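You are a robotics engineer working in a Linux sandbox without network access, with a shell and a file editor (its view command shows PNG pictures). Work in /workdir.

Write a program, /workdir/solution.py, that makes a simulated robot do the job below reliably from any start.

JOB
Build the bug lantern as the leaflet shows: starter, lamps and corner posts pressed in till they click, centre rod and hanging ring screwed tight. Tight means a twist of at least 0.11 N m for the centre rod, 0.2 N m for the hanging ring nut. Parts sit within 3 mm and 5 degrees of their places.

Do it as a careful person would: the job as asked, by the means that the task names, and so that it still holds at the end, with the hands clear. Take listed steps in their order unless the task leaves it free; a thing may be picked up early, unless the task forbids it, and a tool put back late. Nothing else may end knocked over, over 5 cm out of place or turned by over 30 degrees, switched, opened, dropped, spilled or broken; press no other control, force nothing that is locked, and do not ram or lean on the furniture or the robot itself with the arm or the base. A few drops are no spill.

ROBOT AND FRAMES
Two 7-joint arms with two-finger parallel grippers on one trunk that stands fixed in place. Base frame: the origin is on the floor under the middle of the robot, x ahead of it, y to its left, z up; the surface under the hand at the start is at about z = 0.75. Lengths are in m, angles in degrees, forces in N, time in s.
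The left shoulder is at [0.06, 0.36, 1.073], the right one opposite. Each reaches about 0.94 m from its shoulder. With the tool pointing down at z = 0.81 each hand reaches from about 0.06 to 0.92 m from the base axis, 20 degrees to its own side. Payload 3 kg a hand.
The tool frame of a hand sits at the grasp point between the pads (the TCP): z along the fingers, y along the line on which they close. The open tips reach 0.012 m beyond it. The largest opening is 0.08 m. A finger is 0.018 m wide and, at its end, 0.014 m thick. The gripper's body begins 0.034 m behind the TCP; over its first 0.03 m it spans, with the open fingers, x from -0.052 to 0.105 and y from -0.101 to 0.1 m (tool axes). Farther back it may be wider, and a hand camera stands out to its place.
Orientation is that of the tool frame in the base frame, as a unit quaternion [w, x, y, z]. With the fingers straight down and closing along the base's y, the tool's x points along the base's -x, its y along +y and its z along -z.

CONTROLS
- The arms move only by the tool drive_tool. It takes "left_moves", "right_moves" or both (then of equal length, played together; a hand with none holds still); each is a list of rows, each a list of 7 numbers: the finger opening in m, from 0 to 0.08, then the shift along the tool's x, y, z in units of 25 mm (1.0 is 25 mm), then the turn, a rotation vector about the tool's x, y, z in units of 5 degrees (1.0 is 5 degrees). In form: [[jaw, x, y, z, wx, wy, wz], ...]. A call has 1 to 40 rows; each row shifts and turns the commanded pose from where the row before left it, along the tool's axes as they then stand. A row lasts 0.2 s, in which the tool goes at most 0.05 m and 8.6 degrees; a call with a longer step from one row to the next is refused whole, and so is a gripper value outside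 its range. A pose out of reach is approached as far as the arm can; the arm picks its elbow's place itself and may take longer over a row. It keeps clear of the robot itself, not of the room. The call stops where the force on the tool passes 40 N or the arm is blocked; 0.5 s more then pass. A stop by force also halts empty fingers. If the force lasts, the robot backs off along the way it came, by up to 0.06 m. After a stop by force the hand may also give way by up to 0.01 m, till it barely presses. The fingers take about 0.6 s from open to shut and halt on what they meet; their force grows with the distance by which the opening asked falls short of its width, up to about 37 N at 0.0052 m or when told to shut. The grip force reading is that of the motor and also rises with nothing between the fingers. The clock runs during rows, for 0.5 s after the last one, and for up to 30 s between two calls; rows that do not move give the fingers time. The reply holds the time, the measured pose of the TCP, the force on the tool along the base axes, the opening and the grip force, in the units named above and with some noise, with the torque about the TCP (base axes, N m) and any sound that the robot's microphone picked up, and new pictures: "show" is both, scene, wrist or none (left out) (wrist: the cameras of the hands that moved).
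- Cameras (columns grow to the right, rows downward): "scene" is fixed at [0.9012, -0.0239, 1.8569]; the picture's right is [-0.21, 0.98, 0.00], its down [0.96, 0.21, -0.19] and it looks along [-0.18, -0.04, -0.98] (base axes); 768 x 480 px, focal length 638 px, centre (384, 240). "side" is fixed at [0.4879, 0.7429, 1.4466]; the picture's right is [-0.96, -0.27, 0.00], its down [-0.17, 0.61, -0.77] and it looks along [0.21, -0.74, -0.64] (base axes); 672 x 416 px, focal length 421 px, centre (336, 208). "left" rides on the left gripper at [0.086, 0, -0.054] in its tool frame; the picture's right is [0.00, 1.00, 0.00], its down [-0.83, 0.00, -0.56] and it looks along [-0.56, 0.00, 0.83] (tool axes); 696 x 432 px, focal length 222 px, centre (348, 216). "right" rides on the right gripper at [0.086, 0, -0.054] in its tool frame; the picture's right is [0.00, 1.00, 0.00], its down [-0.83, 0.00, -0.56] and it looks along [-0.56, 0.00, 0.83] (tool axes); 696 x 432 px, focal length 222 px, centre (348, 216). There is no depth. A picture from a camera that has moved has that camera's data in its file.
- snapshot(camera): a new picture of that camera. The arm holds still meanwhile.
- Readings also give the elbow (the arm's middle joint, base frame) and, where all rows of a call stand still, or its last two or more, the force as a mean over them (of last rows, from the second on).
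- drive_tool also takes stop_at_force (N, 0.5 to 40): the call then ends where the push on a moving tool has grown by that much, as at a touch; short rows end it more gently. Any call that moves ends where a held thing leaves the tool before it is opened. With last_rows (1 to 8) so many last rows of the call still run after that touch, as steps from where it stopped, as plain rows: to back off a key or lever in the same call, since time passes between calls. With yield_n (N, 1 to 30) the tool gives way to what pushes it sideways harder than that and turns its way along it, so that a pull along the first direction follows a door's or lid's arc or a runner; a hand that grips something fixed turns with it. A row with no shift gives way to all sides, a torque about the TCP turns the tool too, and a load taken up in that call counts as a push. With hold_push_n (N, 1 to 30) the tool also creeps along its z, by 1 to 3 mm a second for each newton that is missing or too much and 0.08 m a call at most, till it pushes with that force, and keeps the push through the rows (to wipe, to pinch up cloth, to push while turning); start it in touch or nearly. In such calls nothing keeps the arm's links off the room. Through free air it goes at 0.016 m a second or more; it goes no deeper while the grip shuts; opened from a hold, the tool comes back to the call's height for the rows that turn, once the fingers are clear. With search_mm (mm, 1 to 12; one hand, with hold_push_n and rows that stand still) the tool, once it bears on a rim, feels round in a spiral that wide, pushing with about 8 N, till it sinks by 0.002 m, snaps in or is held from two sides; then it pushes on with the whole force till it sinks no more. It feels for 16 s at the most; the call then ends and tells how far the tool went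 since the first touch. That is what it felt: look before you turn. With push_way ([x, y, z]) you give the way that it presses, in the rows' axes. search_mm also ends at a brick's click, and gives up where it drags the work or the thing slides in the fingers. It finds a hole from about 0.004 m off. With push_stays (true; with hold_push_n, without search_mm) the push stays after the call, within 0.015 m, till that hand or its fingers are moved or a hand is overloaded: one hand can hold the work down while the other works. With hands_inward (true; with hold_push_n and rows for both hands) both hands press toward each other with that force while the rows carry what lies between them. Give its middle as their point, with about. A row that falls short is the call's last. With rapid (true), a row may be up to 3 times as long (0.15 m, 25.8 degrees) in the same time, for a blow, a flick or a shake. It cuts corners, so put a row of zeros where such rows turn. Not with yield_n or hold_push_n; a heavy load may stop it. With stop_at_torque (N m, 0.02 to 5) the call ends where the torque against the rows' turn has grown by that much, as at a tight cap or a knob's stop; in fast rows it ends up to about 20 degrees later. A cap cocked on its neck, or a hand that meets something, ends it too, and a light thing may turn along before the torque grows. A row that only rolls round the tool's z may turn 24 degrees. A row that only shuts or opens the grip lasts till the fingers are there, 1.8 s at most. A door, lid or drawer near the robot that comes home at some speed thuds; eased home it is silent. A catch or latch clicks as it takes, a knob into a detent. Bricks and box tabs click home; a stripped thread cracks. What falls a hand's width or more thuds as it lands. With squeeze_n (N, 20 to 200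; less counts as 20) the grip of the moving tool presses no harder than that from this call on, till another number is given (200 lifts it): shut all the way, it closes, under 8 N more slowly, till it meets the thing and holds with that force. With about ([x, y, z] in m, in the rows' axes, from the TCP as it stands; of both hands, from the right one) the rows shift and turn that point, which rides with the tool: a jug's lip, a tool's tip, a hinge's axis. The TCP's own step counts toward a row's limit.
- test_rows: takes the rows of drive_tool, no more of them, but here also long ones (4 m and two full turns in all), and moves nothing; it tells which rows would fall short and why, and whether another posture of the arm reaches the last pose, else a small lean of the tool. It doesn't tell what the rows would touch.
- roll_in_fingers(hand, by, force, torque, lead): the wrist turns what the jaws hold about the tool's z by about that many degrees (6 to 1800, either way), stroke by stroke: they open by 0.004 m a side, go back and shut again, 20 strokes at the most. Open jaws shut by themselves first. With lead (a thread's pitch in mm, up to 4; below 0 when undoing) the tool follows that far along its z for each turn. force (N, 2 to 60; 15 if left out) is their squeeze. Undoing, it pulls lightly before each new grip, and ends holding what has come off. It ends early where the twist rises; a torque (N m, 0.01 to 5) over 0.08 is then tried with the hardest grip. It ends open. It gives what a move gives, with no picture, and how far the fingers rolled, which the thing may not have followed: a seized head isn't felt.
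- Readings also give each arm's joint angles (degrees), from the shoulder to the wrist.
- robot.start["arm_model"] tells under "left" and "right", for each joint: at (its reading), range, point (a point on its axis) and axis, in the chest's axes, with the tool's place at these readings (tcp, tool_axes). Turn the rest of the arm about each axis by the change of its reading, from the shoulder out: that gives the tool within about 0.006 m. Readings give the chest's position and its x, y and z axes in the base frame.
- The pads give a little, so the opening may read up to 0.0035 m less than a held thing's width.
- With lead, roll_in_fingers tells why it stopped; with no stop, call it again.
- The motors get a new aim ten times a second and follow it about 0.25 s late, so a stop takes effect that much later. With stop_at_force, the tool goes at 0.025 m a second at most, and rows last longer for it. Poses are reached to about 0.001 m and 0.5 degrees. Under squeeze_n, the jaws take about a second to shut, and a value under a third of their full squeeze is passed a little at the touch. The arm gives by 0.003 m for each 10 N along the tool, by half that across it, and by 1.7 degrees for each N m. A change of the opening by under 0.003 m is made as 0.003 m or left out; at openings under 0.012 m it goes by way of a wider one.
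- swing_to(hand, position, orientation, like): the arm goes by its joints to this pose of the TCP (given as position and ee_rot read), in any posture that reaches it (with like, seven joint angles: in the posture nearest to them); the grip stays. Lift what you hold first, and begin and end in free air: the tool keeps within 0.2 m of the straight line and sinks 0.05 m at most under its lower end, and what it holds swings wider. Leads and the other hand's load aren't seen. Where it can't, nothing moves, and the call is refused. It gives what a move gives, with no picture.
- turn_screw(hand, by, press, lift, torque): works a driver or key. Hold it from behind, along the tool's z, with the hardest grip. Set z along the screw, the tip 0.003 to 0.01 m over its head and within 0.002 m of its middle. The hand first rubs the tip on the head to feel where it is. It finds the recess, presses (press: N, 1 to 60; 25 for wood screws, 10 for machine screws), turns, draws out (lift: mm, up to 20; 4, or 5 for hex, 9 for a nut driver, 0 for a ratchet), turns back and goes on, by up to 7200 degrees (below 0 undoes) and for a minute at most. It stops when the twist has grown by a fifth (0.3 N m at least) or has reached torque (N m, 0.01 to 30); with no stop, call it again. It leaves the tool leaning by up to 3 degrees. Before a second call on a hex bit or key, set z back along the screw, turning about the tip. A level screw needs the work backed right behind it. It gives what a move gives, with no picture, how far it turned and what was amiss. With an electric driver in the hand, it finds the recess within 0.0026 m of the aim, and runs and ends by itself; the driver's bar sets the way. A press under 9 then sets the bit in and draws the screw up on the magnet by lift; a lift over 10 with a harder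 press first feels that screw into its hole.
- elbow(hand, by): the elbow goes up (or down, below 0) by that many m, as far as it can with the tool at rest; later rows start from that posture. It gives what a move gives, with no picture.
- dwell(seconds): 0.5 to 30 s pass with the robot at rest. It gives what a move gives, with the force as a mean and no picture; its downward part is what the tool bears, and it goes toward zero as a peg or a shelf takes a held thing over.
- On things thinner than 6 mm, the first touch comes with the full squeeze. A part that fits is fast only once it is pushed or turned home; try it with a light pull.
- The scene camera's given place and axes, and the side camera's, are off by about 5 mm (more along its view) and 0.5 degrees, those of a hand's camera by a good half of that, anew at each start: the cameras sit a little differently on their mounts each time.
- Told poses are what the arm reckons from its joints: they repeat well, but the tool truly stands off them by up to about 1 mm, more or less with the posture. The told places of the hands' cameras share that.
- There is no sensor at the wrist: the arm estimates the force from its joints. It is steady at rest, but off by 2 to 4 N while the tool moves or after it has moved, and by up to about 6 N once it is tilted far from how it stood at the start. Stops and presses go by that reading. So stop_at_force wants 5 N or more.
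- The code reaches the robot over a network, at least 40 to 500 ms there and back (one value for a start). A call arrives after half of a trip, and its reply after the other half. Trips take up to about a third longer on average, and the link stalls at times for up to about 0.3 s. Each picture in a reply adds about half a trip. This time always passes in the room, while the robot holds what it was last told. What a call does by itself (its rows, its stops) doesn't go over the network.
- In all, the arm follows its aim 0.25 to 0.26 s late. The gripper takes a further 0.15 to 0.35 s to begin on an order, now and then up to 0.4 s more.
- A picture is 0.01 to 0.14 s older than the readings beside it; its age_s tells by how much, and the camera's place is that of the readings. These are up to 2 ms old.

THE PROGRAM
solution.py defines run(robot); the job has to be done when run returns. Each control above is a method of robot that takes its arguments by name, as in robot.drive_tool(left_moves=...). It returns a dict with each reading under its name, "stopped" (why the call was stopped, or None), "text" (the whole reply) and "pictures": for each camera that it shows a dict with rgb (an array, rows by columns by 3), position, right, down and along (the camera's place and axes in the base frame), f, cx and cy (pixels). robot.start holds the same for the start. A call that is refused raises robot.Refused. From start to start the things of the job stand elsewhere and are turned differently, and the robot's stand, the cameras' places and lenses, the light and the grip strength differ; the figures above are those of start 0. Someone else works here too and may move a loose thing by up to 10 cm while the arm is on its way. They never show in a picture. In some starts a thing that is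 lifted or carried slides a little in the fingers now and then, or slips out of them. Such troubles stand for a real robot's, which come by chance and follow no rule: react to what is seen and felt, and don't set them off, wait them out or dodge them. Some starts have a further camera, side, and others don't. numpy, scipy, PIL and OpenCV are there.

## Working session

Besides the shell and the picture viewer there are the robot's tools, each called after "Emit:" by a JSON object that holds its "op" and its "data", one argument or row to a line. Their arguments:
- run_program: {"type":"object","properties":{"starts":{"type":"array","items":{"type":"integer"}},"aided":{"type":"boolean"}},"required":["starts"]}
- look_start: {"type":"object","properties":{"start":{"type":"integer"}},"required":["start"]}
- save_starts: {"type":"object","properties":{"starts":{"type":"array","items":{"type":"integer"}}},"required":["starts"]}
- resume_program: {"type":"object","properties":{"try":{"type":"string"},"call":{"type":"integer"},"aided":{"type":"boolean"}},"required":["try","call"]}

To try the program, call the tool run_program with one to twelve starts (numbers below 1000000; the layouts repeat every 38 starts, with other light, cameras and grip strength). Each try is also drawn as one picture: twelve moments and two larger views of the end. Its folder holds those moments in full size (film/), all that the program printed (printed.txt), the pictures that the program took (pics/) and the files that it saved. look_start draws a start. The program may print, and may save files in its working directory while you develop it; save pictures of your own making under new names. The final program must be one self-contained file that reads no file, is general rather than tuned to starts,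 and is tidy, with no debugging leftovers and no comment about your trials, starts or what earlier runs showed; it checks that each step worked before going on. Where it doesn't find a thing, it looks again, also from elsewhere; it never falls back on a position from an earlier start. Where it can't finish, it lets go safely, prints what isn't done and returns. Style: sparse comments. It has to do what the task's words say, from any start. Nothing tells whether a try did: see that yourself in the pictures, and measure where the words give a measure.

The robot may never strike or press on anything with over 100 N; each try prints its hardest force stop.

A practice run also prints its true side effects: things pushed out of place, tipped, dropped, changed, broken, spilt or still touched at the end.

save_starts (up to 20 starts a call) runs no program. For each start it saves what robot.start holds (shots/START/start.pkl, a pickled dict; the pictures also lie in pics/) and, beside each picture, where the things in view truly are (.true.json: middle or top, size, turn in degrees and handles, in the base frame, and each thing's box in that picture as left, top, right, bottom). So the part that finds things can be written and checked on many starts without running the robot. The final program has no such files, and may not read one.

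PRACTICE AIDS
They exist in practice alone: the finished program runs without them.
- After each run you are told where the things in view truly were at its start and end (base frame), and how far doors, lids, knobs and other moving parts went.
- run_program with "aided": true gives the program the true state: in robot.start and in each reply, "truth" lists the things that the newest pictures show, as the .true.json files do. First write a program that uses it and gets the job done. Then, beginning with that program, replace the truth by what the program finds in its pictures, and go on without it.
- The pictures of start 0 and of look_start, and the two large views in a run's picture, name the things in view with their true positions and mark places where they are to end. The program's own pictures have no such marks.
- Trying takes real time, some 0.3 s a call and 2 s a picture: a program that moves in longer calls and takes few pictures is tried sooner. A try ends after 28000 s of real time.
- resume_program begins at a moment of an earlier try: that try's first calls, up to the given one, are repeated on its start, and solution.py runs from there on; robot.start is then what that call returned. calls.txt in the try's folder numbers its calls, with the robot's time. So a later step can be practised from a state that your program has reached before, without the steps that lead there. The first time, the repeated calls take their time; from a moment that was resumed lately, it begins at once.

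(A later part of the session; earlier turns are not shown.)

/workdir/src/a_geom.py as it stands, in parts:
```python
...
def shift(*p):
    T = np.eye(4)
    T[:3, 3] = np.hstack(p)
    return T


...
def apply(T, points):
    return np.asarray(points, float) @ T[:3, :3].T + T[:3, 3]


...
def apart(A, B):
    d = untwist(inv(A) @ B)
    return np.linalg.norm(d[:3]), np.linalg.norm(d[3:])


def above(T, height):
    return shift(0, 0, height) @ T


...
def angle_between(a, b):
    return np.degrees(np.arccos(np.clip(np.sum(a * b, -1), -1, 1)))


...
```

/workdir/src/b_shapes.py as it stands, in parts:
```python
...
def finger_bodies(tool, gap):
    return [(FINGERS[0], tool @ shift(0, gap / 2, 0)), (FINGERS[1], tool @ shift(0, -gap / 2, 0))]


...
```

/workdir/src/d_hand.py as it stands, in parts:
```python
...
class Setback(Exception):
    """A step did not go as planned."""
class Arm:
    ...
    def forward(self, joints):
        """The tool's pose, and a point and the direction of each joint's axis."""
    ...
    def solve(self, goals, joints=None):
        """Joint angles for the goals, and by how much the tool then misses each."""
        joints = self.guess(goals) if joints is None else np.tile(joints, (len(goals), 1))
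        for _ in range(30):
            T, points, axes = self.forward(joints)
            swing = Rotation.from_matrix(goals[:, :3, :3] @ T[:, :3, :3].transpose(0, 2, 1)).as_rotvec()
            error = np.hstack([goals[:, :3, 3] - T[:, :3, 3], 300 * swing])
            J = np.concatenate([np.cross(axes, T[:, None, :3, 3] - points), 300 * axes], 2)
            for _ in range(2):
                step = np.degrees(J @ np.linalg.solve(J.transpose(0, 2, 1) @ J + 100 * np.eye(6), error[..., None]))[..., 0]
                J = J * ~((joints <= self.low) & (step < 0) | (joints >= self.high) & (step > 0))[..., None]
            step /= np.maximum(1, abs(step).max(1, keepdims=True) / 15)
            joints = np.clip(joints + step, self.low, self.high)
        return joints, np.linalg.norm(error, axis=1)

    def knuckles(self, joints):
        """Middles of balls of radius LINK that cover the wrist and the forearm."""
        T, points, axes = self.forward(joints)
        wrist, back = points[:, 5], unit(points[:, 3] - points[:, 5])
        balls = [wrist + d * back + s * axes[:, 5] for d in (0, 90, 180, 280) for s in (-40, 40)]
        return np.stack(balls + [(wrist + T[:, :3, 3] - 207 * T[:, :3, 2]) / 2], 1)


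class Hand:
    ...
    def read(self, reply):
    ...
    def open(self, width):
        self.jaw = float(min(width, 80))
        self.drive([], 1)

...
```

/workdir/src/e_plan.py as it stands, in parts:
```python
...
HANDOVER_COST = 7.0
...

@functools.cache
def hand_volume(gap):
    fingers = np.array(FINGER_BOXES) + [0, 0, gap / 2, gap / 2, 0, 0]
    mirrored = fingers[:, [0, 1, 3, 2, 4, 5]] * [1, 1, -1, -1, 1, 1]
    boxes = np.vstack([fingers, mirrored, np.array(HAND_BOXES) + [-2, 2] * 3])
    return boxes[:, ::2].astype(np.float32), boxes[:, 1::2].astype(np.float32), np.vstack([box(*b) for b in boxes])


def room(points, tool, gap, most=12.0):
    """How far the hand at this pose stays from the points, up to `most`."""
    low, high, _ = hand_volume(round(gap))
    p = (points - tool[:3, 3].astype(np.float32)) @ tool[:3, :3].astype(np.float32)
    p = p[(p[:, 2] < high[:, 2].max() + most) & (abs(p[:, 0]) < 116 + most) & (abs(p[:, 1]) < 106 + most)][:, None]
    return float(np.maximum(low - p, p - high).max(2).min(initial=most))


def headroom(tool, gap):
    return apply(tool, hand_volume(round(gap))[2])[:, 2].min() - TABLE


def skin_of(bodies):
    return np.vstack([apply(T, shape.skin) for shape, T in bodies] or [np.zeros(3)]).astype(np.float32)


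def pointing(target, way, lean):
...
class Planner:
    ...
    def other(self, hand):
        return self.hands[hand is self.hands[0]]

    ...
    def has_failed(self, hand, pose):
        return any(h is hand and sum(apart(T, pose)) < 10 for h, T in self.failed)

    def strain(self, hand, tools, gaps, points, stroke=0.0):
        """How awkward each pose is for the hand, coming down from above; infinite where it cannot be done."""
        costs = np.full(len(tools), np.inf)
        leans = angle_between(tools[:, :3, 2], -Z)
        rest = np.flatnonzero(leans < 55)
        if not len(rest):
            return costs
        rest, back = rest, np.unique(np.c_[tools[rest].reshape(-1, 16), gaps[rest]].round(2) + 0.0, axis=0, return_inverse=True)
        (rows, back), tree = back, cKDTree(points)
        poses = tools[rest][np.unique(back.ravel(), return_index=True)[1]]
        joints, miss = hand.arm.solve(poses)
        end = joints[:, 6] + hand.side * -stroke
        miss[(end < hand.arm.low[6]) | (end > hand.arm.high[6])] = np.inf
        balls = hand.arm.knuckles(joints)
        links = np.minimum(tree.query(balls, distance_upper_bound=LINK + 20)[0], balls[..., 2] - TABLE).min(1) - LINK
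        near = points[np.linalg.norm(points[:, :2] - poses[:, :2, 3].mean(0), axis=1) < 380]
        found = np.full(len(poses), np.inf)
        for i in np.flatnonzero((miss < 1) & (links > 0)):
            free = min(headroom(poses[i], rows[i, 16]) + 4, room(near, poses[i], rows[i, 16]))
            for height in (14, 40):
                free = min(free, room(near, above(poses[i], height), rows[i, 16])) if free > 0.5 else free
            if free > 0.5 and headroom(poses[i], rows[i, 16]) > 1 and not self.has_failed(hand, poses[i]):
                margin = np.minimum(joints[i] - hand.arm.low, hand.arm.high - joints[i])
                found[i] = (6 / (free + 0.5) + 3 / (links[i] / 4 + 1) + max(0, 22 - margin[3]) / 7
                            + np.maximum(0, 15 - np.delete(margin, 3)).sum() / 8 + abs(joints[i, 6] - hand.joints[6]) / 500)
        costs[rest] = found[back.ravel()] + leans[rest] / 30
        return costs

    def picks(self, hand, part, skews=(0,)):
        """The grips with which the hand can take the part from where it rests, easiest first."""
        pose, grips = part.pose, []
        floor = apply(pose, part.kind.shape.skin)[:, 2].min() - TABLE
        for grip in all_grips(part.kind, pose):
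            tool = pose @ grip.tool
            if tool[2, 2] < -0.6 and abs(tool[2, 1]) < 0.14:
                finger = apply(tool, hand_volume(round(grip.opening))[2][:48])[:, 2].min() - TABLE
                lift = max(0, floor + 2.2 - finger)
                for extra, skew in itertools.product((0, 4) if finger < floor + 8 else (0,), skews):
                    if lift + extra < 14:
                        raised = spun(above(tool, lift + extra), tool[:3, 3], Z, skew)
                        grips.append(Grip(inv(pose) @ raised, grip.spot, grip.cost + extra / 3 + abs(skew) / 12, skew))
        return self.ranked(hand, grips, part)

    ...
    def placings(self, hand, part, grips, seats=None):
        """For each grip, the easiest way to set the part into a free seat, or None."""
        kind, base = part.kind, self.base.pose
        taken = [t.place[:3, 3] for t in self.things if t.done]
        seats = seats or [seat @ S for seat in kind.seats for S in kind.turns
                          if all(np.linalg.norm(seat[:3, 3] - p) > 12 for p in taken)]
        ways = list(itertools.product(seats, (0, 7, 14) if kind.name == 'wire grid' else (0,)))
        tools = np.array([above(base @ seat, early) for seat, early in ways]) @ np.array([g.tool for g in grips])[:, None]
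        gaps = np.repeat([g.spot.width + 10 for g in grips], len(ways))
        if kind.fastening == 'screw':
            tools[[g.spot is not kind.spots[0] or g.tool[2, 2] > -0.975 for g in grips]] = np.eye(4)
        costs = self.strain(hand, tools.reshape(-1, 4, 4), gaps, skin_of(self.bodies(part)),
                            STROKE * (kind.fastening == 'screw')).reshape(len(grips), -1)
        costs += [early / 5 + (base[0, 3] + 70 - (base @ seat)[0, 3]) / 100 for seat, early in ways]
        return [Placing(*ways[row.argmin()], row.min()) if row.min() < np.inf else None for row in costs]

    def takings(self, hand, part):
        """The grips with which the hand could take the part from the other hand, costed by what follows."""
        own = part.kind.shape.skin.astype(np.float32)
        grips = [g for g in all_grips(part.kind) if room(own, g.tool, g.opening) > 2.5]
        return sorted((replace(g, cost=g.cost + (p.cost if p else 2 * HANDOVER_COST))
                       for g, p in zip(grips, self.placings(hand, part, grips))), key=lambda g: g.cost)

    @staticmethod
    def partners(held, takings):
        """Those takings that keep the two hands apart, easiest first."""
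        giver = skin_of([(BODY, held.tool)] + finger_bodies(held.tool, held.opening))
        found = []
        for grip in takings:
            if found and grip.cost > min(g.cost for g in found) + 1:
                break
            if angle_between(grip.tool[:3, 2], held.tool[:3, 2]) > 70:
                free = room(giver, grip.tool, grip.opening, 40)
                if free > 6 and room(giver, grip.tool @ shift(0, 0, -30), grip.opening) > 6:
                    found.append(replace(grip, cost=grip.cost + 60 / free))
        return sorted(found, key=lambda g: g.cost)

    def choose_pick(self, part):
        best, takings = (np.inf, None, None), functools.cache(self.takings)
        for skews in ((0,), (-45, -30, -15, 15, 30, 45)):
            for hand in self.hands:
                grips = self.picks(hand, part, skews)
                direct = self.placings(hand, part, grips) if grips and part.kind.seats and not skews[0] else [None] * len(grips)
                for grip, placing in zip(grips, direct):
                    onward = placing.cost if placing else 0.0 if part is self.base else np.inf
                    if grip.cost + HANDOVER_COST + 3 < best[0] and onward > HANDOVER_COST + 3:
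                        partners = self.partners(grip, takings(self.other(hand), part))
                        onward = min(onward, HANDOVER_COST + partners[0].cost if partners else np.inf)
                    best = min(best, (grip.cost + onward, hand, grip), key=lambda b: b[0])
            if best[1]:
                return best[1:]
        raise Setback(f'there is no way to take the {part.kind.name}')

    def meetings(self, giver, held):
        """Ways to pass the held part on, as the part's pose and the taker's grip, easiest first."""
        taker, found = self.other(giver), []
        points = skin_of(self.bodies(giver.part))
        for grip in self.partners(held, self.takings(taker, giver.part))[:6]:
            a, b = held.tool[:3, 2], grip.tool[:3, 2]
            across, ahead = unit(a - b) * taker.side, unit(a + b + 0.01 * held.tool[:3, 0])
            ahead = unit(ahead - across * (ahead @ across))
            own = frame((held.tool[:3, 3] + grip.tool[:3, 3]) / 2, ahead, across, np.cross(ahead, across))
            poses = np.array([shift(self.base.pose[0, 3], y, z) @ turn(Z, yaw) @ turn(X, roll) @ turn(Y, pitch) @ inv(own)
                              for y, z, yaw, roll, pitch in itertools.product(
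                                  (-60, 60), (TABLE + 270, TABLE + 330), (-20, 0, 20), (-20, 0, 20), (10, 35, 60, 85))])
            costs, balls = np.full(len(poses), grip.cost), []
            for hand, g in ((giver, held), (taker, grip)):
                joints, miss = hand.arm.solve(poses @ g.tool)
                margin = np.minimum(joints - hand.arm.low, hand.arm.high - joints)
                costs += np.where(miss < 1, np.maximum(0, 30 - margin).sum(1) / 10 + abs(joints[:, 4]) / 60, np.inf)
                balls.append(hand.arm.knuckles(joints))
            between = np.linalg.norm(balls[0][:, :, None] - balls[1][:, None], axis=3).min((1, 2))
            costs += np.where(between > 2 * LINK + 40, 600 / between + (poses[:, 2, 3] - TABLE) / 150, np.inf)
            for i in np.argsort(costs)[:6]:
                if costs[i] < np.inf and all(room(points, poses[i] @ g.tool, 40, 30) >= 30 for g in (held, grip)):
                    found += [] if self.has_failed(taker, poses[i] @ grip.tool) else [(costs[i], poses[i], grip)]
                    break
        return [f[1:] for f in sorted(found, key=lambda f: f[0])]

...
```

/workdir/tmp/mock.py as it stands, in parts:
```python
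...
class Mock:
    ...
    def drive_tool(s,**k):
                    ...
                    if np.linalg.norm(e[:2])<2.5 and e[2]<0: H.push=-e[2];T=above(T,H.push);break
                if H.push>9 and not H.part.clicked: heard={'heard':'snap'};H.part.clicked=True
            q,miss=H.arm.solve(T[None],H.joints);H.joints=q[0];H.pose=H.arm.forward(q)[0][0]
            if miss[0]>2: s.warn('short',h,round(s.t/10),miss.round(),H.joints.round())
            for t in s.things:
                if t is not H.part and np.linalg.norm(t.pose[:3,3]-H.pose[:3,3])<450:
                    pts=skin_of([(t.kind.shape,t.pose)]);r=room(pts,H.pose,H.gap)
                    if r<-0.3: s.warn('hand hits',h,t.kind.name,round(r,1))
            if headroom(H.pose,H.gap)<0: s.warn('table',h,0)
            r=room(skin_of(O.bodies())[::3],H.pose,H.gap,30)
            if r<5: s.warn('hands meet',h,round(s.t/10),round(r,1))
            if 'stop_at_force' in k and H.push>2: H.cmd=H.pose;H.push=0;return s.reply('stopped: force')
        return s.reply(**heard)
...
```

```bash
cd /workdir; python3 - <<'E'
s=open('src/e_plan.py').read()
a=s.index("@functools.cache\ndef hand_volume");b=s.index("def skin_of(")
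s=s[:a]+'''@functools.cache
def hand_volume(gap):
    """The boxes of the fingers and those of the rest of the hand."""
    fingers = np.array(FINGER_BOXES) + [0, 0, gap / 2, gap / 2, 0, 0]
    return np.vstack([fingers, fingers[:, [0, 1, 3, 2, 4, 5]] * [1, 1, -1, -1, 1, 1]]), np.array(HAND_BOXES) + [-2, 2] * 3


def room(points, tool, gap, most=12.0):
    """How far the hand at this pose stays from the points, up to `most`."""
    local = tool[:3, :3].T.astype(np.float32) @ points.T - (tool[:3, 3] @ tool[:3, :3]).astype(np.float32)[:, None]
    local = local[:, (local[2] < 11 + most) & (abs(local[0]) < 116 + most) & (abs(local[1]) < 106 + most)]
    fingers, body = hand_volume(round(gap))
    for boxes, p in ((fingers, local[:, abs(local[0]) < 10 + most]), (body, local[:, local[2] < most - 32])):
        x, y, z = (np.maximum(boxes[:, 2 * k, None] - p[k], p[k] - boxes[:, 2 * k + 1, None]) for k in range(3))
        most = np.maximum(np.maximum(x, y), z).min(initial=most)
    return float(most)


def headroom(tool, gap):
    """The heights of the fingers and of the rest of the hand above the table."""
    return [(boxes.reshape(-1, 3, 2) * tool[2, :3, None]).min(2).sum(1).min() + tool[2, 3] - TABLE for boxes in hand_volume(round(gap))]


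'''+s[b:]
a=s.index("    def strain(self");b=s.index("    def picks(")
s=s[:a]+'''    def strain(self, hand, tools, gaps, points, stroke=0.0):
        """How awkward each pose is for the hand, coming down from above; infinite where it cannot be done."""
        leans = angle_between(tools[:, :3, 2], -Z)
        costs, upright = np.full(len(tools), np.inf), np.flatnonzero(leans < 55)
        if not len(upright):
            return costs
        keys = np.c_[tools[upright].reshape(-1, 16), gaps[upright]].round(2) + 0.0
        _, first, back = np.unique(keys, axis=0, return_index=True, return_inverse=True)
        poses, gaps = tools[upright[first]], gaps[upright[first]]
        joints, miss = hand.arm.solve(poses)
        end, balls = joints[:, 6] - hand.side * stroke, hand.arm.knuckles(joints)
        links = np.minimum(cKDTree(points).query(balls, distance_upper_bound=LINK + 30)[0], balls[..., 2] - TABLE).min(1) - LINK
        margin = np.minimum(joints - hand.arm.low, hand.arm.high - joints)
        found = np.maximum(0, [15, 15, 15, 22, 15, 15, 15] - margin).sum(1) / 7 + abs(joints[:, 6] - hand.joints[6]) / 500
        found[(miss > 1) | (links < 0) | (end < hand.arm.low[6]) | (end > hand.arm.high[6])] = np.inf
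        near = points[np.linalg.norm(points[:, :2] - poses[:, :2, 3].mean(0), axis=1) < 330]
        for i in np.flatnonzero(found < np.inf):
            fingers, body = headroom(poses[i], gaps[i])
            free = 0.0 if fingers < 1 or self.has_failed(hand, poses[i]) else min(body, 12.0)
            for height in (0, 14, 40):
                free = room(near, above(poses[i], height), gaps[i], free) if free > 0.5 else free
            found[i] += 6 / (free + 0.5) + 12 / (links[i] + 4) if free > 0.5 else np.inf
        costs[upright] = found[back.ravel()] + leans[upright] / 30
        return costs

'''+s[b:]
s=s.replace("finger = apply(tool, hand_volume(round(grip.opening))[2][:48])[:, 2].min() - TABLE","finger = headroom(tool, grip.opening)[0]")
a=s.index("    @staticmethod\n    def partners");b=s.index("    def meetings(")
s=s[:a]+'''    @staticmethod
    def partners(held, takings):
        """The best of those takings that keep the two hands apart."""
        giver, found = skin_of([(BODY, held.tool)] + finger_bodies(held.tool, held.opening))[::2], []
        for grip in takings:
            if found and grip.cost > min(g.cost for g in found) - 1:
                break
            if angle_between(grip.tool[:3, 2], held.tool[:3, 2]) > 70 and apart(grip.tool, held.tool)[0] > 24:
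                free = room(giver, grip.tool, grip.opening, 30)
                if free > 6 and room(giver, grip.tool @ shift(0, 0, -30), grip.opening) > 6:
                    found.append(replace(grip, cost=grip.cost + 60 / free))
        return sorted(found, key=lambda g: g.cost)

    def choose_pick(self, part):
        """The hand and grip that lead to the seat most easily, straight or by way of the other hand."""
        takings = functools.cache(self.takings)
        for skews in ((0,), (-45, -30, -15, 15, 30, 45)):
            picks, ways = {hand: self.picks(hand, part, skews) for hand in self.hands}, []
            for hand, grips in picks.items():
                if part is self.base:
                    ways += [(g.cost, hand, g) for g in grips]
                elif grips and not skews[0]:
                    ways += [(g.cost + p.cost, hand, g) for g, p in zip(grips, self.placings(hand, part, grips)) if p]
            for hand, grips in picks.items():
                for grip in grips[:30]:
                    if grip.cost + HANDOVER_COST + 3 < min([way[0] for way in ways], default=np.inf):
                        partners = self.partners(grip, takings(self.other(hand), part))
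                        ways += [(grip.cost + HANDOVER_COST + g.cost, hand, grip) for g in partners]
            if ways:
                return min(ways, key=lambda way: way[0])[1:]
        raise Setback(f'there is no way to take the {part.kind.name}')

'''+s[b:]
s=s.replace("""        for _ in range(30):
            T, points, axes = self.forward(joints)""","XX")
open('src/e_plan.py','w').write(s)
s=open('src/d_hand.py').read()
s=s.replace("""            J = np.concatenate([np.cross""","""            if abs(error).max() < 0.05:
                break
            J = np.concatenate([np.cross""")
open('src/d_hand.py','w').write(s)
s=open('tmp/mock.py').read()
s=s.replace("if headroom(H.pose,H.gap)<0","if min(headroom(H.pose,H.gap))<0")
open('tmp/mock.py','w').write(s)
E
OMP_NUM_THREADS=1 python3 -m cProfile -o tmp/prof tmp/mock.py 3;python3 -c "
import pstats
pstats.Stats('tmp/prof').sort_stats('cumtime').print_stats('src',22)" | cut -c1-150;  grep "PICK\|PLACE\|MEET" tmp/mock/3.txt | cut -c1-220 | sed -n '4,14p;33,40p'
```

```text
3 meets 2 skews ['-45', '15']    44   619   46 FINISHED
Mon Dec 28 08:15:23 2026    tmp/prof

         17007370 function calls (16979222 primitive calls) in 45.832 seconds

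   Ordered by: cumulative time
   List reduced from 2752 to 183 due to restriction <'src'>
   List reduced from 183 to 22 due to restriction <22>

   ncalls  tottime  percall  cumtime  percall filename:lineno(function)
        1    0.000    0.000   44.375   44.375 /workdir/src/z_dev.py:158(dev_run)
        1    0.000    0.000   44.374   44.374 /workdir/src/f_job.py:391(build)
       18    0.001    0.000   43.687    2.427 /workdir/src/f_job.py:377(persist)
       18    0.000    0.000   42.062    2.337 /workdir/src/f_job.py:356(install)
       17    0.009    0.001   23.565    1.386 /workdir/src/f_job.py:199(pick)
     1912    2.995    0.002   18.535    0.010 /workdir/src/d_hand.py:46(solve)
       17    0.006    0.000   17.029    1.002 /workdir/src/e_plan.py:189(choose_pick)
       43    0.001    0.000   16.276    0.379 /workdir/src/f_job.py:150(travel)
       16    0.016    0.001   14.655    0.916 /workdir/src/f_job.py:314(insert)
      109    1.157    0.011   14.200    0.130 /workdir/src/e_plan.py:106(strain)
      186    0.002    0.000   14.071    0.076 /workdir/src/d_hand.py:110(move)
      359    0.027    0.000   13.908    0.039 /workdir/src/z_dev.py:85(call)
      243    0.005    0.000   13.819    0.057 /workdir/src/d_hand.py:99(drive)
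    10079    4.241    0.000   11.522    0.001 /workdir/src/d_hand.py:22(forward)
       38    0.108    0.003    9.017    0.237 /workdir/src/e_plan.py:131(picks)
       55    0.006    0.000    7.874    0.143 /workdir/src/e_plan.py:146(ranked)
    39075    4.611    0.000    7.770    0.000 /workdir/src/e_plan.py:59(room)
       62    0.890    0.014    7.718    0.124 /workdir/src/e_plan.py:246(route)
       54    0.015    0.000    6.599    0.122 /workdir/src/e_plan.py:153(placings)
    15226    0.136    0.000    4.576    0.000 /workdir/src/a_geom.py:57(apart)
    16771    1.025    0.000    3.855    0.000 /workdir/src/a_geom.py:53(untwist)
        2    0.002    0.001    3.715    1.858 /workdir/src/f_job.py:226(hand_over)


    4    73    6 PICK starter right spot(0,31,w20.8) at [ 0.  0. 31.] along [ 13.  22. -97.] x [48. 84. 26.] skew 0 cost 2.2 lean 15 [-12.  31.  12. 127.  25.  17.  94.]
    4    85    6 PLACE starter right [  0. -48.  30.] early 0 cost 3.6 lean 15 room 3.4 [ 46.  42.  -9.  99. -15.  35. -98.]
    8   112   10 PICK lamp right spot(0,12,w32) at [-6.   0.  11.8] along [ 96.  21. -17.] x [ 27. -68.  69.] skew -45 cost 8.8 lean 17 [ 11.  80.   4.  38.   5.  47. -28.]
    9   128   11 MEET lamp right [649.9 -86.9 976.4] z[12 57 82] yaw 68.4 spot(0,91,w27) at [ 0.  0. 91.] along [-71.   0. -71.] x [-71.   0.  71.] skew 0 cost 6.6 room 16
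   10   154   12 PLACE lamp left [-34.   0.  30.] early 0 cost 2.8 lean 45 room 12.0 [ -4.  35.  25. 110.  53.  38.  62.]
   11   176   13 PICK lamp right spot(0,67,w27) at [-8.8  0.  66.7] along [ 71.  -0. -71.] x [-71.   0. -71.] skew 0 cost 5.6 lean 47 [-17.  77.  23.  51.  32.  50.  78.]
   12   192   14 PLACE lamp right [34.  0. 30.] early 0 cost 3.1 lean 45 room 12.0 [   2.   43.   29.  102.   50.   30. -112.]
   17   222   18 PICK wire grid left spot(34,101,w3) at [ 34.   0. 101.] along [   0.   -0. -100.] x [100.   0.   0.] skew 0 cost 2.8 lean 0 [  14.   35.   -0.  102.    0.   43. -166.]
   17   235   19 PLACE wire grid left [ 0.  28.5 30. ] early 14 cost 7.5 lean 0 room 1.0 [ 24.  34.  -0.  96.   0.  50. -66.]
   20   257   22 PICK wire grid left spot(24,101,w3) at [ 24.   0. 101.] along [-50.  -0. -87.] x [ 87.   0. -50.] skew 0 cost 3.6 lean 30 [   7.   51.    1.   71.    3.   88. -173.]
   21   270   22 PLACE wire grid left [ -0.  -28.5  30. ] early 14 cost 7.6 lean 30 room 1.8 [  7.  26.  17. 115.  38.  34. -99.]
   40   537   42 PICK hanging ring right spot(0,6,w24) at [-7.  0.  6.] along [97.  7. 25.] x [ 26. -25. -93.] skew 15 cost 8.7 lean 15 [ 27.  49. -26.  97.   8.  44. 110.]
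   42   555   43 MEET hanging ring right [660.3 -69.4 996.6] z[-23  48  84] yaw 100.8 spot(0,45,w4.4) at [ 0.  0. 45.] along [   0.   -0. -100.] x [  0. 100.   0.] skew 0 cost 6.0 room 11
   43   587   45 PLACE hanging ring left [  0.   0. 190.] early 0 cost 1.2 lean 0 room 12.0 [28. 26. -0. 96.  0. 59. -2.]
```

```bash
cd /workdir; sed -i "s/(0, 7, 14) if kind.name/(0, 7, 12, 16) if kind.name/" src/e_plan.py; (OMP_NUM_THREADS=1 python3 tmp/mock.py $(seq 0 37) > tmp/o1.txt 2>&1 &); OMP_NUM_THREADS=1 timeout 570 python3 tmp/mock.py render 39;  grep -v "#\|view" tmp/mock/39.txt | cut -c1-200 | head -70
```

```text
39 meets 0 skews [] Setback: too many setbacks
       140   271  138 SETBACK: the starter is nowhere to be seen
       160   322  158 SETBACK: the starter is nowhere to be seen
       180   373  178 SETBACK: the starter is nowhere to be seen
       199   424  197 SETBACK: the starter is nowhere to be seen
       210   451  208 SETBACK: there is no way to take the starter
       211   453  208 SETBACK: there is no way to take the starter
       212   455  209 SETBACK: there is no way to take the starter
       213   457  210 SETBACK: there is no way to take the starter
    5     0    6   seek base 1.21 [717.3  95.6 747.6] z[  0   0 100] yaw -92.0 ERR [ 1.3  1.5 -2.4] tilt 0.3/0.0 yaw -92.0/-92.0
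    5     0    6   refit base 1.11 [716.8  94.9 749.1] z[  0   0 100] yaw -91.9 ERR [ 0.8  0.9 -0.9] tilt 0.0/0.0 yaw -91.9/-92.0
   17    25   18   seek base 1.07 [716.3  94.6 749.1] z[  1   0 100] yaw -91.7 ERR [ 0.4  0.5 -0.9] tilt 0.4/0.0 yaw -91.7/-92.0
   17    25   18   refit base 1.13 [716.2  94.1 749.8] z[  0   0 100] yaw -92.0 ERR [ 0.2  0.1 -0.2] tilt 0.0/0.0 yaw -92.0/-92.0
   19    25   20   refit base 1.17 [716.3  94.1 749.9] z[  0   0 100] yaw -92.0 ERR [ 0.3  0.1 -0.1] tilt 0.0/0.0 yaw -92.0/-92.0
   19    25   20 mount left [0.41, 0.37, -0.67, -0.19, -0.16, 0.34]
   19    25   20 mount right [-0.66, 3.62, 2.14, -0.11, 0.0, -0.26]
   33    25   33   seek rack 1.23 [709.5 380.2 750.3] z[  0   0 100] yaw 0.2 ERR [-0.5  0.2  0.3] tilt 0.1/0.0 yaw 0.2/0.0
   33    25   34   refit rack 1.23 [709.6 380.3 750.1] z[  0   0 100] yaw 0.1 ERR [-0.4  0.3  0.1] tilt 0.0/0.0 yaw 0.1/0.0
   42    25   43   seek tray 0.97 [ 699.6 -178.1  750.2] z[  0   0 100] yaw 0.0 ERR [-0.5 -0.1  0.2] tilt 0.2/0.0 yaw 0.0/0.0
   42    25   43   refit tray 0.98 [ 699.7 -178.2  750.1] z[  0   0 100] yaw -0.0 ERR [-0.3 -0.2  0.1] tilt 0.1/0.0 yaw -0.0/0.0
   57    25   57   seek leaflet 0.48 [1034.8  152.8  752. ] z[  1   4 100] yaw 173.5 ERR [-35.4   7.7   2.6] tilt 2.4/0.0 yaw 173.5/-8.7
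   57    25   57   refit leaflet 0.14 [1036.7  158.4  751. ] z[  0   0 100] yaw 173.3 ERR [-35.2   8.4   1. ] tilt 0.0/0.0 yaw 173.3/-8.7
   63    25   63   seek roof 1.43 [ 656.8 -123.6  753.8] z[  0   2 100] yaw -0.1 ERR [-0.3  0.6 -0.2] tilt 0.9/0.0 yaw -0.1/90.0
   63    25   63   refit roof 1.44 [ 656.8 -124.1  754. ] z[  0   0 100] yaw -0.1 ERR [-0.2 -0.   0. ] tilt 0.0/0.0 yaw -0.1/90.0
   74    25   73   seek lamp 1.44 [ 806.7 -382.4  760.2] z[-100   -9   -3] yaw 5.2 ERR [-0.6  0.   0.5] tilt 91.9/92.0 yaw 5.2/5.0
   74    25   73   refit lamp 1.43 [ 806.8 -382.6  759.9] z[-100   -9   -3] yaw 5.0 ERR [-0.4 -0.2  0.1] tilt 92.0/92.0 yaw 5.0/5.0
   83    25   83   seek lamp 1.42 [ 895.5 -259.3  760.7] z[-11  99  -4] yaw -93.4 ERR [-0.5 -0.2  0.4] tilt 92.5/92.0 yaw -93.4/-83.0
   84    25   83   refit lamp 1.43 [ 896.  -259.6  759.8] z[-12  99  -3] yaw -83.2 ERR [-0.2 -0.5 -0. ] tilt 92.0/92.0 yaw -83.2/-83.0
   90    25   89   seek starter 0.39 [691.5 496.4 762.9] z[-100    4   -1] yaw 50.2 ERR [ 64.5 800.   -8.2] tilt 90.5/0.0 yaw 50.2/0.0
   97    25   96   seek hanging ring 1.48 [ 608.7 -250.6  766.3] z[ 93 -37   0] yaw 86.1 ERR [-0.3 -0.1  0.2] tilt 90.1/90.0 yaw 86.1/-21.5
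   97    25   96   refit hanging ring 1.47 [ 608.7 -250.7  766.2] z[ 93 -37   0] yaw 104.2 ERR [-0.3 -0.2  0.1] tilt 90.0/90.0 yaw 104.2/-21.5
   98    25   97 PICK base left spot(28,45,w67) at [28.  0. 45.] along [  -0.    0. -100.] x [-100.    0.   -0.] skew 0 cost 1.5 lean 0 [ 24.  51.   0.  83.   0.  46. -68.]
   99    30   98   refit base 1.25 [716.   94.1 750.1] z[  0   0 100] yaw -91.9 ERR [0.  0.1 0.1] tilt 0.0/0.0 yaw -91.9/-92.0
  100    42   99   refit base 1.25 [649.7 101.  749.9] z[  0   0 100] yaw -89.9 ERR [0.  0.1 0.1] tilt 0.1/0.0 yaw -89.9/-90.0
  101    42  100 PICK centre rod right spot(0,134,w5) at [  0.   0. 134.] along [   0.    0. -100.] x [-100.    0.    0.] skew 0 cost 1.0 lean 0 [11. 47. -0. 74. -0. 58. 11.]
  101    46  101   refit tray 1.09 [ 700.  -178.   749.9] z[  0   0 100] yaw -0.1 ERR [-0.  -0.  -0.1] tilt 0.1/0.0 yaw -0.1/0.0
  102    53  101 PLACE centre rod right [ 0.  0. 36.] early 0 cost 1.4 lean 0 room 12.0 [ 38.  45.  -0.  73.  -0.  62. -82.]
  104    68  103   refit base 1.29 [649.7 100.9 749.9] z[  0   0 100] yaw -90.1 ERR [ 0.1 -0.   0.2] tilt 0.0/0.0 yaw -90.1/-90.0
  104    68  103   watcher [-0.8  0.4 -0.1 -0.   0.   0.2] 1.19
  104    68  103   sight 0.84 [-0.3  0.1  0.1 -0.   0.2  0. ] ERR [-0.  -0.1 -0.1] tilt 0.2/0.1 yaw 120.1/120.2
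  104    68  103   sight 0.84 [-0.3  0.1  0.2 -0.   0.2  0.1] ERR [-0.  -0.1 -0.1] tilt 0.3/0.1 yaw 120.0/120.2
  104    68  103   line up [  0.3  -0.3 -24.8] 0.3
  104    71  103   lowered -0.3
  104    85  103   STROKE 1 turned 180.0 False
  106    85  105   SCREW height 29.6 q 0.79 ERR [ 0.1 -0.1 -0.2] tilt 0.1/0.1 yaw -61.4/120.0
  106    94  105   STROKE 2 turned 180.0 False
  106   102  105   STROKE 3 turned 180.0 False
  107   102  106   SCREW height 29.6 q 0.80 ERR [ 0.1  0.  -0.1] tilt 0.0/0.1 yaw -62.3/120.0
  107   111  106   STROKE 4 turned 180.0 False
  107   120  106   STROKE 5 turned 180.0 False
  109   120  108   SCREW height 29.8 q 0.80 ERR [-0.   0.1 -0. ] tilt 0.1/0.1 yaw -61.8/120.0
  109   129  108   STROKE 6 turned 180.0 False
  109   137  108   STROKE 7 turned 180.0 False
  110   137  109   SCREW height 29.5 q 0.78 ERR [ 0.2 -0.2 -0.3] tilt 0.1/0.1 yaw -61.1/120.0
  111   147  110   STROKE 8 turned 180.0 False
  111   155  110   STROKE 9 turned 180.0 False
  112   155  111   SCREW height 29.8 q 0.79 ERR [-0.1  0.2  0. ] tilt 0.1/0.1 yaw -62.0/120.0
  113   164  112   STROKE 10 turned 180.0 False
  113   173  112   STROKE 11 turned 180.0 False
  114   173  113   SCREW height 29.6 q 0.78 ERR [ 0.1 -0.2 -0.2] tilt 0.1/0.1 yaw -62.1/120.0
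  115   182  113   STROKE 12 turned 180.0 False
  115   190  114   STROKE 13 turned 180.0 False
  116   190  115   SCREW height 29.5 q 0.80 ERR [ 0.1 -0.2 -0.3] tilt 0.1/0.1 yaw -61.0/120.0
  116   199  115   STROKE 14 turned 180.0 False
  116   208  115   STROKE 15 turned 180.0 False
  118   208  117   SCREW height 29.5 q 0.78 ERR [ 0.1 -0.1 -0.3] tilt 0.2/0.1 yaw -62.1/120.0
  118   210  117 
  119   210  118   SCREW height 29.9 q 0.79 ERR [-0.1  0.1  0.1] tilt 0.2/0.0 yaw -61.6/120.0
  121   214  120 DONE centre rod q 0.77 [-0.2  0.  -0.5  0.1 -0.  -0.3] ERR [ 0.  -0.1  0.2] tilt 0.0/0.0 yaw 119.9/120.0
  131   246  130   seek starter 0.26 [611.6 -23.1 759.8] z[-100   -2   -2] yaw -18.0 ERR [-15.4 279.5 -11.5] tilt 91.0/0.0 yaw -18.0/0.0
  140   271  138   seek starter 0.38 [612.  -29.2 764.1] z[-100    0    0] yaw -103.9 ERR [-15.  273.7  -6.8] tilt 90.0/0.0 yaw -103.9/0.0
  140   271  138 SETBACK: the starter is nowhere to be seen
  150   298  149   seek starter 0.45 [591.6 511.  764.3] z[ 30  95 -11] yaw -106.4 ERR [-13.3 830.1  -8.6] tilt 96.3/0.0 yaw -106.4/0.0
  160   322  158   seek starter 0.12 [932.3 301.  751. ] z[  0   0 100] yaw 88.6 ERR [322.4 603.9  -3. ] tilt 0.3/0.0 yaw 88.6/0.0
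  160   322  158 SETBACK: the starter is nowhere to be seen
  170   349  168   seek starter 0.23 [604.6 -23.6 759.4] z[-100    2    2] yaw -174.2 ERR [-22.4 279.8 -11.3] tilt 88.8/0.0 yaw -174.2/0.0
  180   373  178   seek starter 0.12 [911.2 153.3 749.7] z[  0   1 100] yaw 179.9 ERR [301.1 456.5  -4.3] tilt 0.6/0.0 yaw 179.9/0.0
  180   373  178 SETBACK: the starter is nowhere to be seen
  190   400  188   seek starter 0.42 [591.6 513.  762.3] z[ 44  89 -10] yaw -117.5 ERR [-10.8 831.1 -10.5] tilt 95.9/0.0 yaw -117.5/0.0
```

```bash
cd /workdir; ls -la . src tmp | head -100; wc -l src/*; cat tmp/o1.txt | tail -80; ps aux | grep python | head
```

```text
.:
total 44
drwxr-xr-x  8 agent agent 4096 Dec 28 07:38 .
drwxr-xr-x 22 root  root  4096 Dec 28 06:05 ..
drwxr-xr-x  2 agent agent 4096 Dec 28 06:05 pics
drwxr-xr-x 14 agent agent 4096 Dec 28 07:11 runs
drwxr-xr-x 48 agent agent 4096 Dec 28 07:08 shots
-rw-r--r--  1 agent agent 9818 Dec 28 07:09 solution.py
drwxr-xr-x  2 agent agent 4096 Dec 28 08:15 src
drwxr-xr-x  3 agent agent 4096 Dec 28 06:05 start0
drwxr-xr-x  3 agent agent 4096 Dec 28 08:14 tmp

src:
total 100
drwxr-xr-x 2 agent agent  4096 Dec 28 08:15 .
drwxr-xr-x 8 agent agent  4096 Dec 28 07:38 ..
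-rw-r--r-- 1 agent agent  7716 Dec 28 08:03 a_geom.py
-rw-r--r-- 1 agent agent  8211 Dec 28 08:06 b_shapes.py
-rw-r--r-- 1 agent agent 17820 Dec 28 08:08 c_vision.py
-rw-r--r-- 1 agent agent  6537 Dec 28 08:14 d_hand.py
-rw-r--r-- 1 agent agent 15223 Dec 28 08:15 e_plan.py
-rw-r--r-- 1 agent agent 18842 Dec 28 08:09 f_job.py
-rw-r--r-- 1 agent agent  7625 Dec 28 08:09 z_dev.py

tmp:
total 7268
drwxr-xr-x 3 agent agent    4096 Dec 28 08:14 .
drwxr-xr-x 8 agent agent    4096 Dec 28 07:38 ..
-rw-r--r-- 1 agent agent  453829 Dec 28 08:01 a.jpg
-rw-r--r-- 1 agent agent 2826212 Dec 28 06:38 a.png
-rw-r--r-- 1 agent agent   52275 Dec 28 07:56 b.jpg
-rw-r--r-- 1 agent agent    2412 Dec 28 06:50 ba.py
-rw-r--r-- 1 agent agent     554 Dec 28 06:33 c.py
-rw-r--r-- 1 agent agent    2809 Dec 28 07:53 dev.py
-rw-r--r-- 1 agent agent    3149 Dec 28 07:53 dims.py
-rw-r--r-- 1 agent agent    1584 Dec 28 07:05 geo.py
-rw-r--r-- 1 agent agent    1432 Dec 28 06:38 kin.py
-rw-r--r-- 1 agent agent    3135 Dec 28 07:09 lib0.py
-rw-r--r-- 1 agent agent 1057268 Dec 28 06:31 m0.jpg
-rw-r--r-- 1 agent agent 1030284 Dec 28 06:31 m12.jpg
-rw-r--r-- 1 agent agent  982637 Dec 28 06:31 m24.jpg
-rw-r--r-- 1 agent agent  393321 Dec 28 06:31 m36.jpg
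drwxr-xr-x 2 agent agent    4096 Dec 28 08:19 mock
-rw-r--r-- 1 agent agent    8119 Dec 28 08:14 mock.py
-rw-r--r-- 1 agent agent     515 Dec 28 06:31 mont.py
-rw-r--r-- 1 agent agent    1924 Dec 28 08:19 o1.txt
-rw-r--r-- 1 agent agent    1106 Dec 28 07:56 o2.txt
-rw-r--r-- 1 agent agent  466259 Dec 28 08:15 prof
-rw-r--r-- 1 agent agent     278 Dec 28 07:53 ring0.pkl
-rw-r--r-- 1 agent agent     278 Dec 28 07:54 ring1.pkl
-rw-r--r-- 1 agent agent     278 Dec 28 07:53 ring19.pkl
-rw-r--r-- 1 agent agent     278 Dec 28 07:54 ring2.pkl
-rw-r--r-- 1 agent agent     278 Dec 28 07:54 ring21.pkl
-rw-r--r-- 1 agent agent     278 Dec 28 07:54 ring26.pkl
-rw-r--r-- 1 agent agent     278 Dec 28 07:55 ring28.pkl
-rw-r--r-- 1 agent agent     278 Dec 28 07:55 ring29.pkl
-rw-r--r-- 1 agent agent     278 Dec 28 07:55 ring3.pkl
-rw-r--r-- 1 agent agent     278 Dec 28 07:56 ring36.pkl
-rw-r--r-- 1 agent agent     278 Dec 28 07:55 ring4.pkl
-rw-r--r-- 1 agent agent     278 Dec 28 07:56 ring5.pkl
-rw-r--r-- 1 agent agent     565 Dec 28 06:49 show.py
-rw-r--r-- 1 agent agent     695 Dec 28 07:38 t1.py
-rw-r--r-- 1 agent agent    1206 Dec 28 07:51 t10.py
-rw-r--r-- 1 agent agent    1142 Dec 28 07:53 t11.py
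-rw-r--r-- 1 agent agent     698 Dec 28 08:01 t12.py
-rw-r--r-- 1 agent agent     763 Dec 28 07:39 t2.py
-rw-r--r-- 1 agent agent    1847 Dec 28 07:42 t3.py
-rw-r--r-- 1 agent agent     908 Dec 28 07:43 t4.py
-rw-r--r-- 1 agent agent     325 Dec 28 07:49 t5.py
-rw-r--r-- 1 agent agent    3015 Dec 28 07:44 t6.py
-rw-r--r-- 1 agent agent    1785 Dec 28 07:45 t7.py
-rw-r--r-- 1 agent agent    2409 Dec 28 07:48 t8.py
-rw-r--r-- 1 agent agent     748 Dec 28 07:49 t9.py
-rw-r--r-- 1 agent agent     744 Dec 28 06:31 truth.py
  205 src/a_geom.py
  172 src/b_shapes.py
  321 src/c_vision.py
  133 src/d_hand.py
  266 src/e_plan.py
  402 src/f_job.py
  187 src/z_dev.py
 1686 total
0 meets 2 skews ['-30'] Setback: too many setbacks
        20   281   21 SETBACK: the right hand has no free way
        22   284   23 SETBACK: the right hand has no free way
        24   287   25 SETBACK: the right hand has no free way
        26   290   27 SETBACK: the right hand has no free way
        27   293   28 SETBACK: the right hand has no free way
        29   297   30 SETBACK: the right hand has no free way
        31   300   32 SETBACK: the right hand has no free way
        33   303   34 SETBACK: the right hand has no free way
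1 meets 3 skews ['-30']    38   626   71 FINISHED
2 meets 3 skews ['-15']    36   616  106 FINISHED
3 meets 2 skews ['-45', '15']    34   618  140 FINISHED
4 meets 0 skews [] Setback: too many setbacks
         8   140  147 SETBACK: there is no way to take the lamp
         9   143  148 SETBACK: there is no way to take the lamp
        10   145  149 SETBACK: there is no way to take the lamp
        11   147  151 SETBACK: there is no way to take the lamp
        12   149  152 SETBACK: there is no way to take the lamp
        14   151  153 SETBACK: there is no way to take the lamp
        15   153  154 SETBACK: there is no way to take the lamp
        16   155  156 SETBACK: there is no way to take the lamp
5 meets 0 skews [] Setback: too many setbacks
         6   115  162 SETBACK: there is no way to take the lamp
         7   118  163 SETBACK: there is no way to take the lamp
         9   120  164 SETBACK: there is no way to take the lamp
        10   122  165 SETBACK: there is no way to take the lamp
        11   124  166 SETBACK: there is no way to take the lamp
        12   126  168 SETBACK: there is no way to take the lamp
        14   128  169 SETBACK: there is no way to take the lamp
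        15   130  170 SETBACK: there is no way to take the lamp
6 meets 2 skews ['-30']    29   581  199 FINISHED
7 meets 3 skews ['30', '45']    31   625  230 FINISHED
agent     3244  0.0  0.0   4320  2648 ?        S    08:19   0:00 grep python
```

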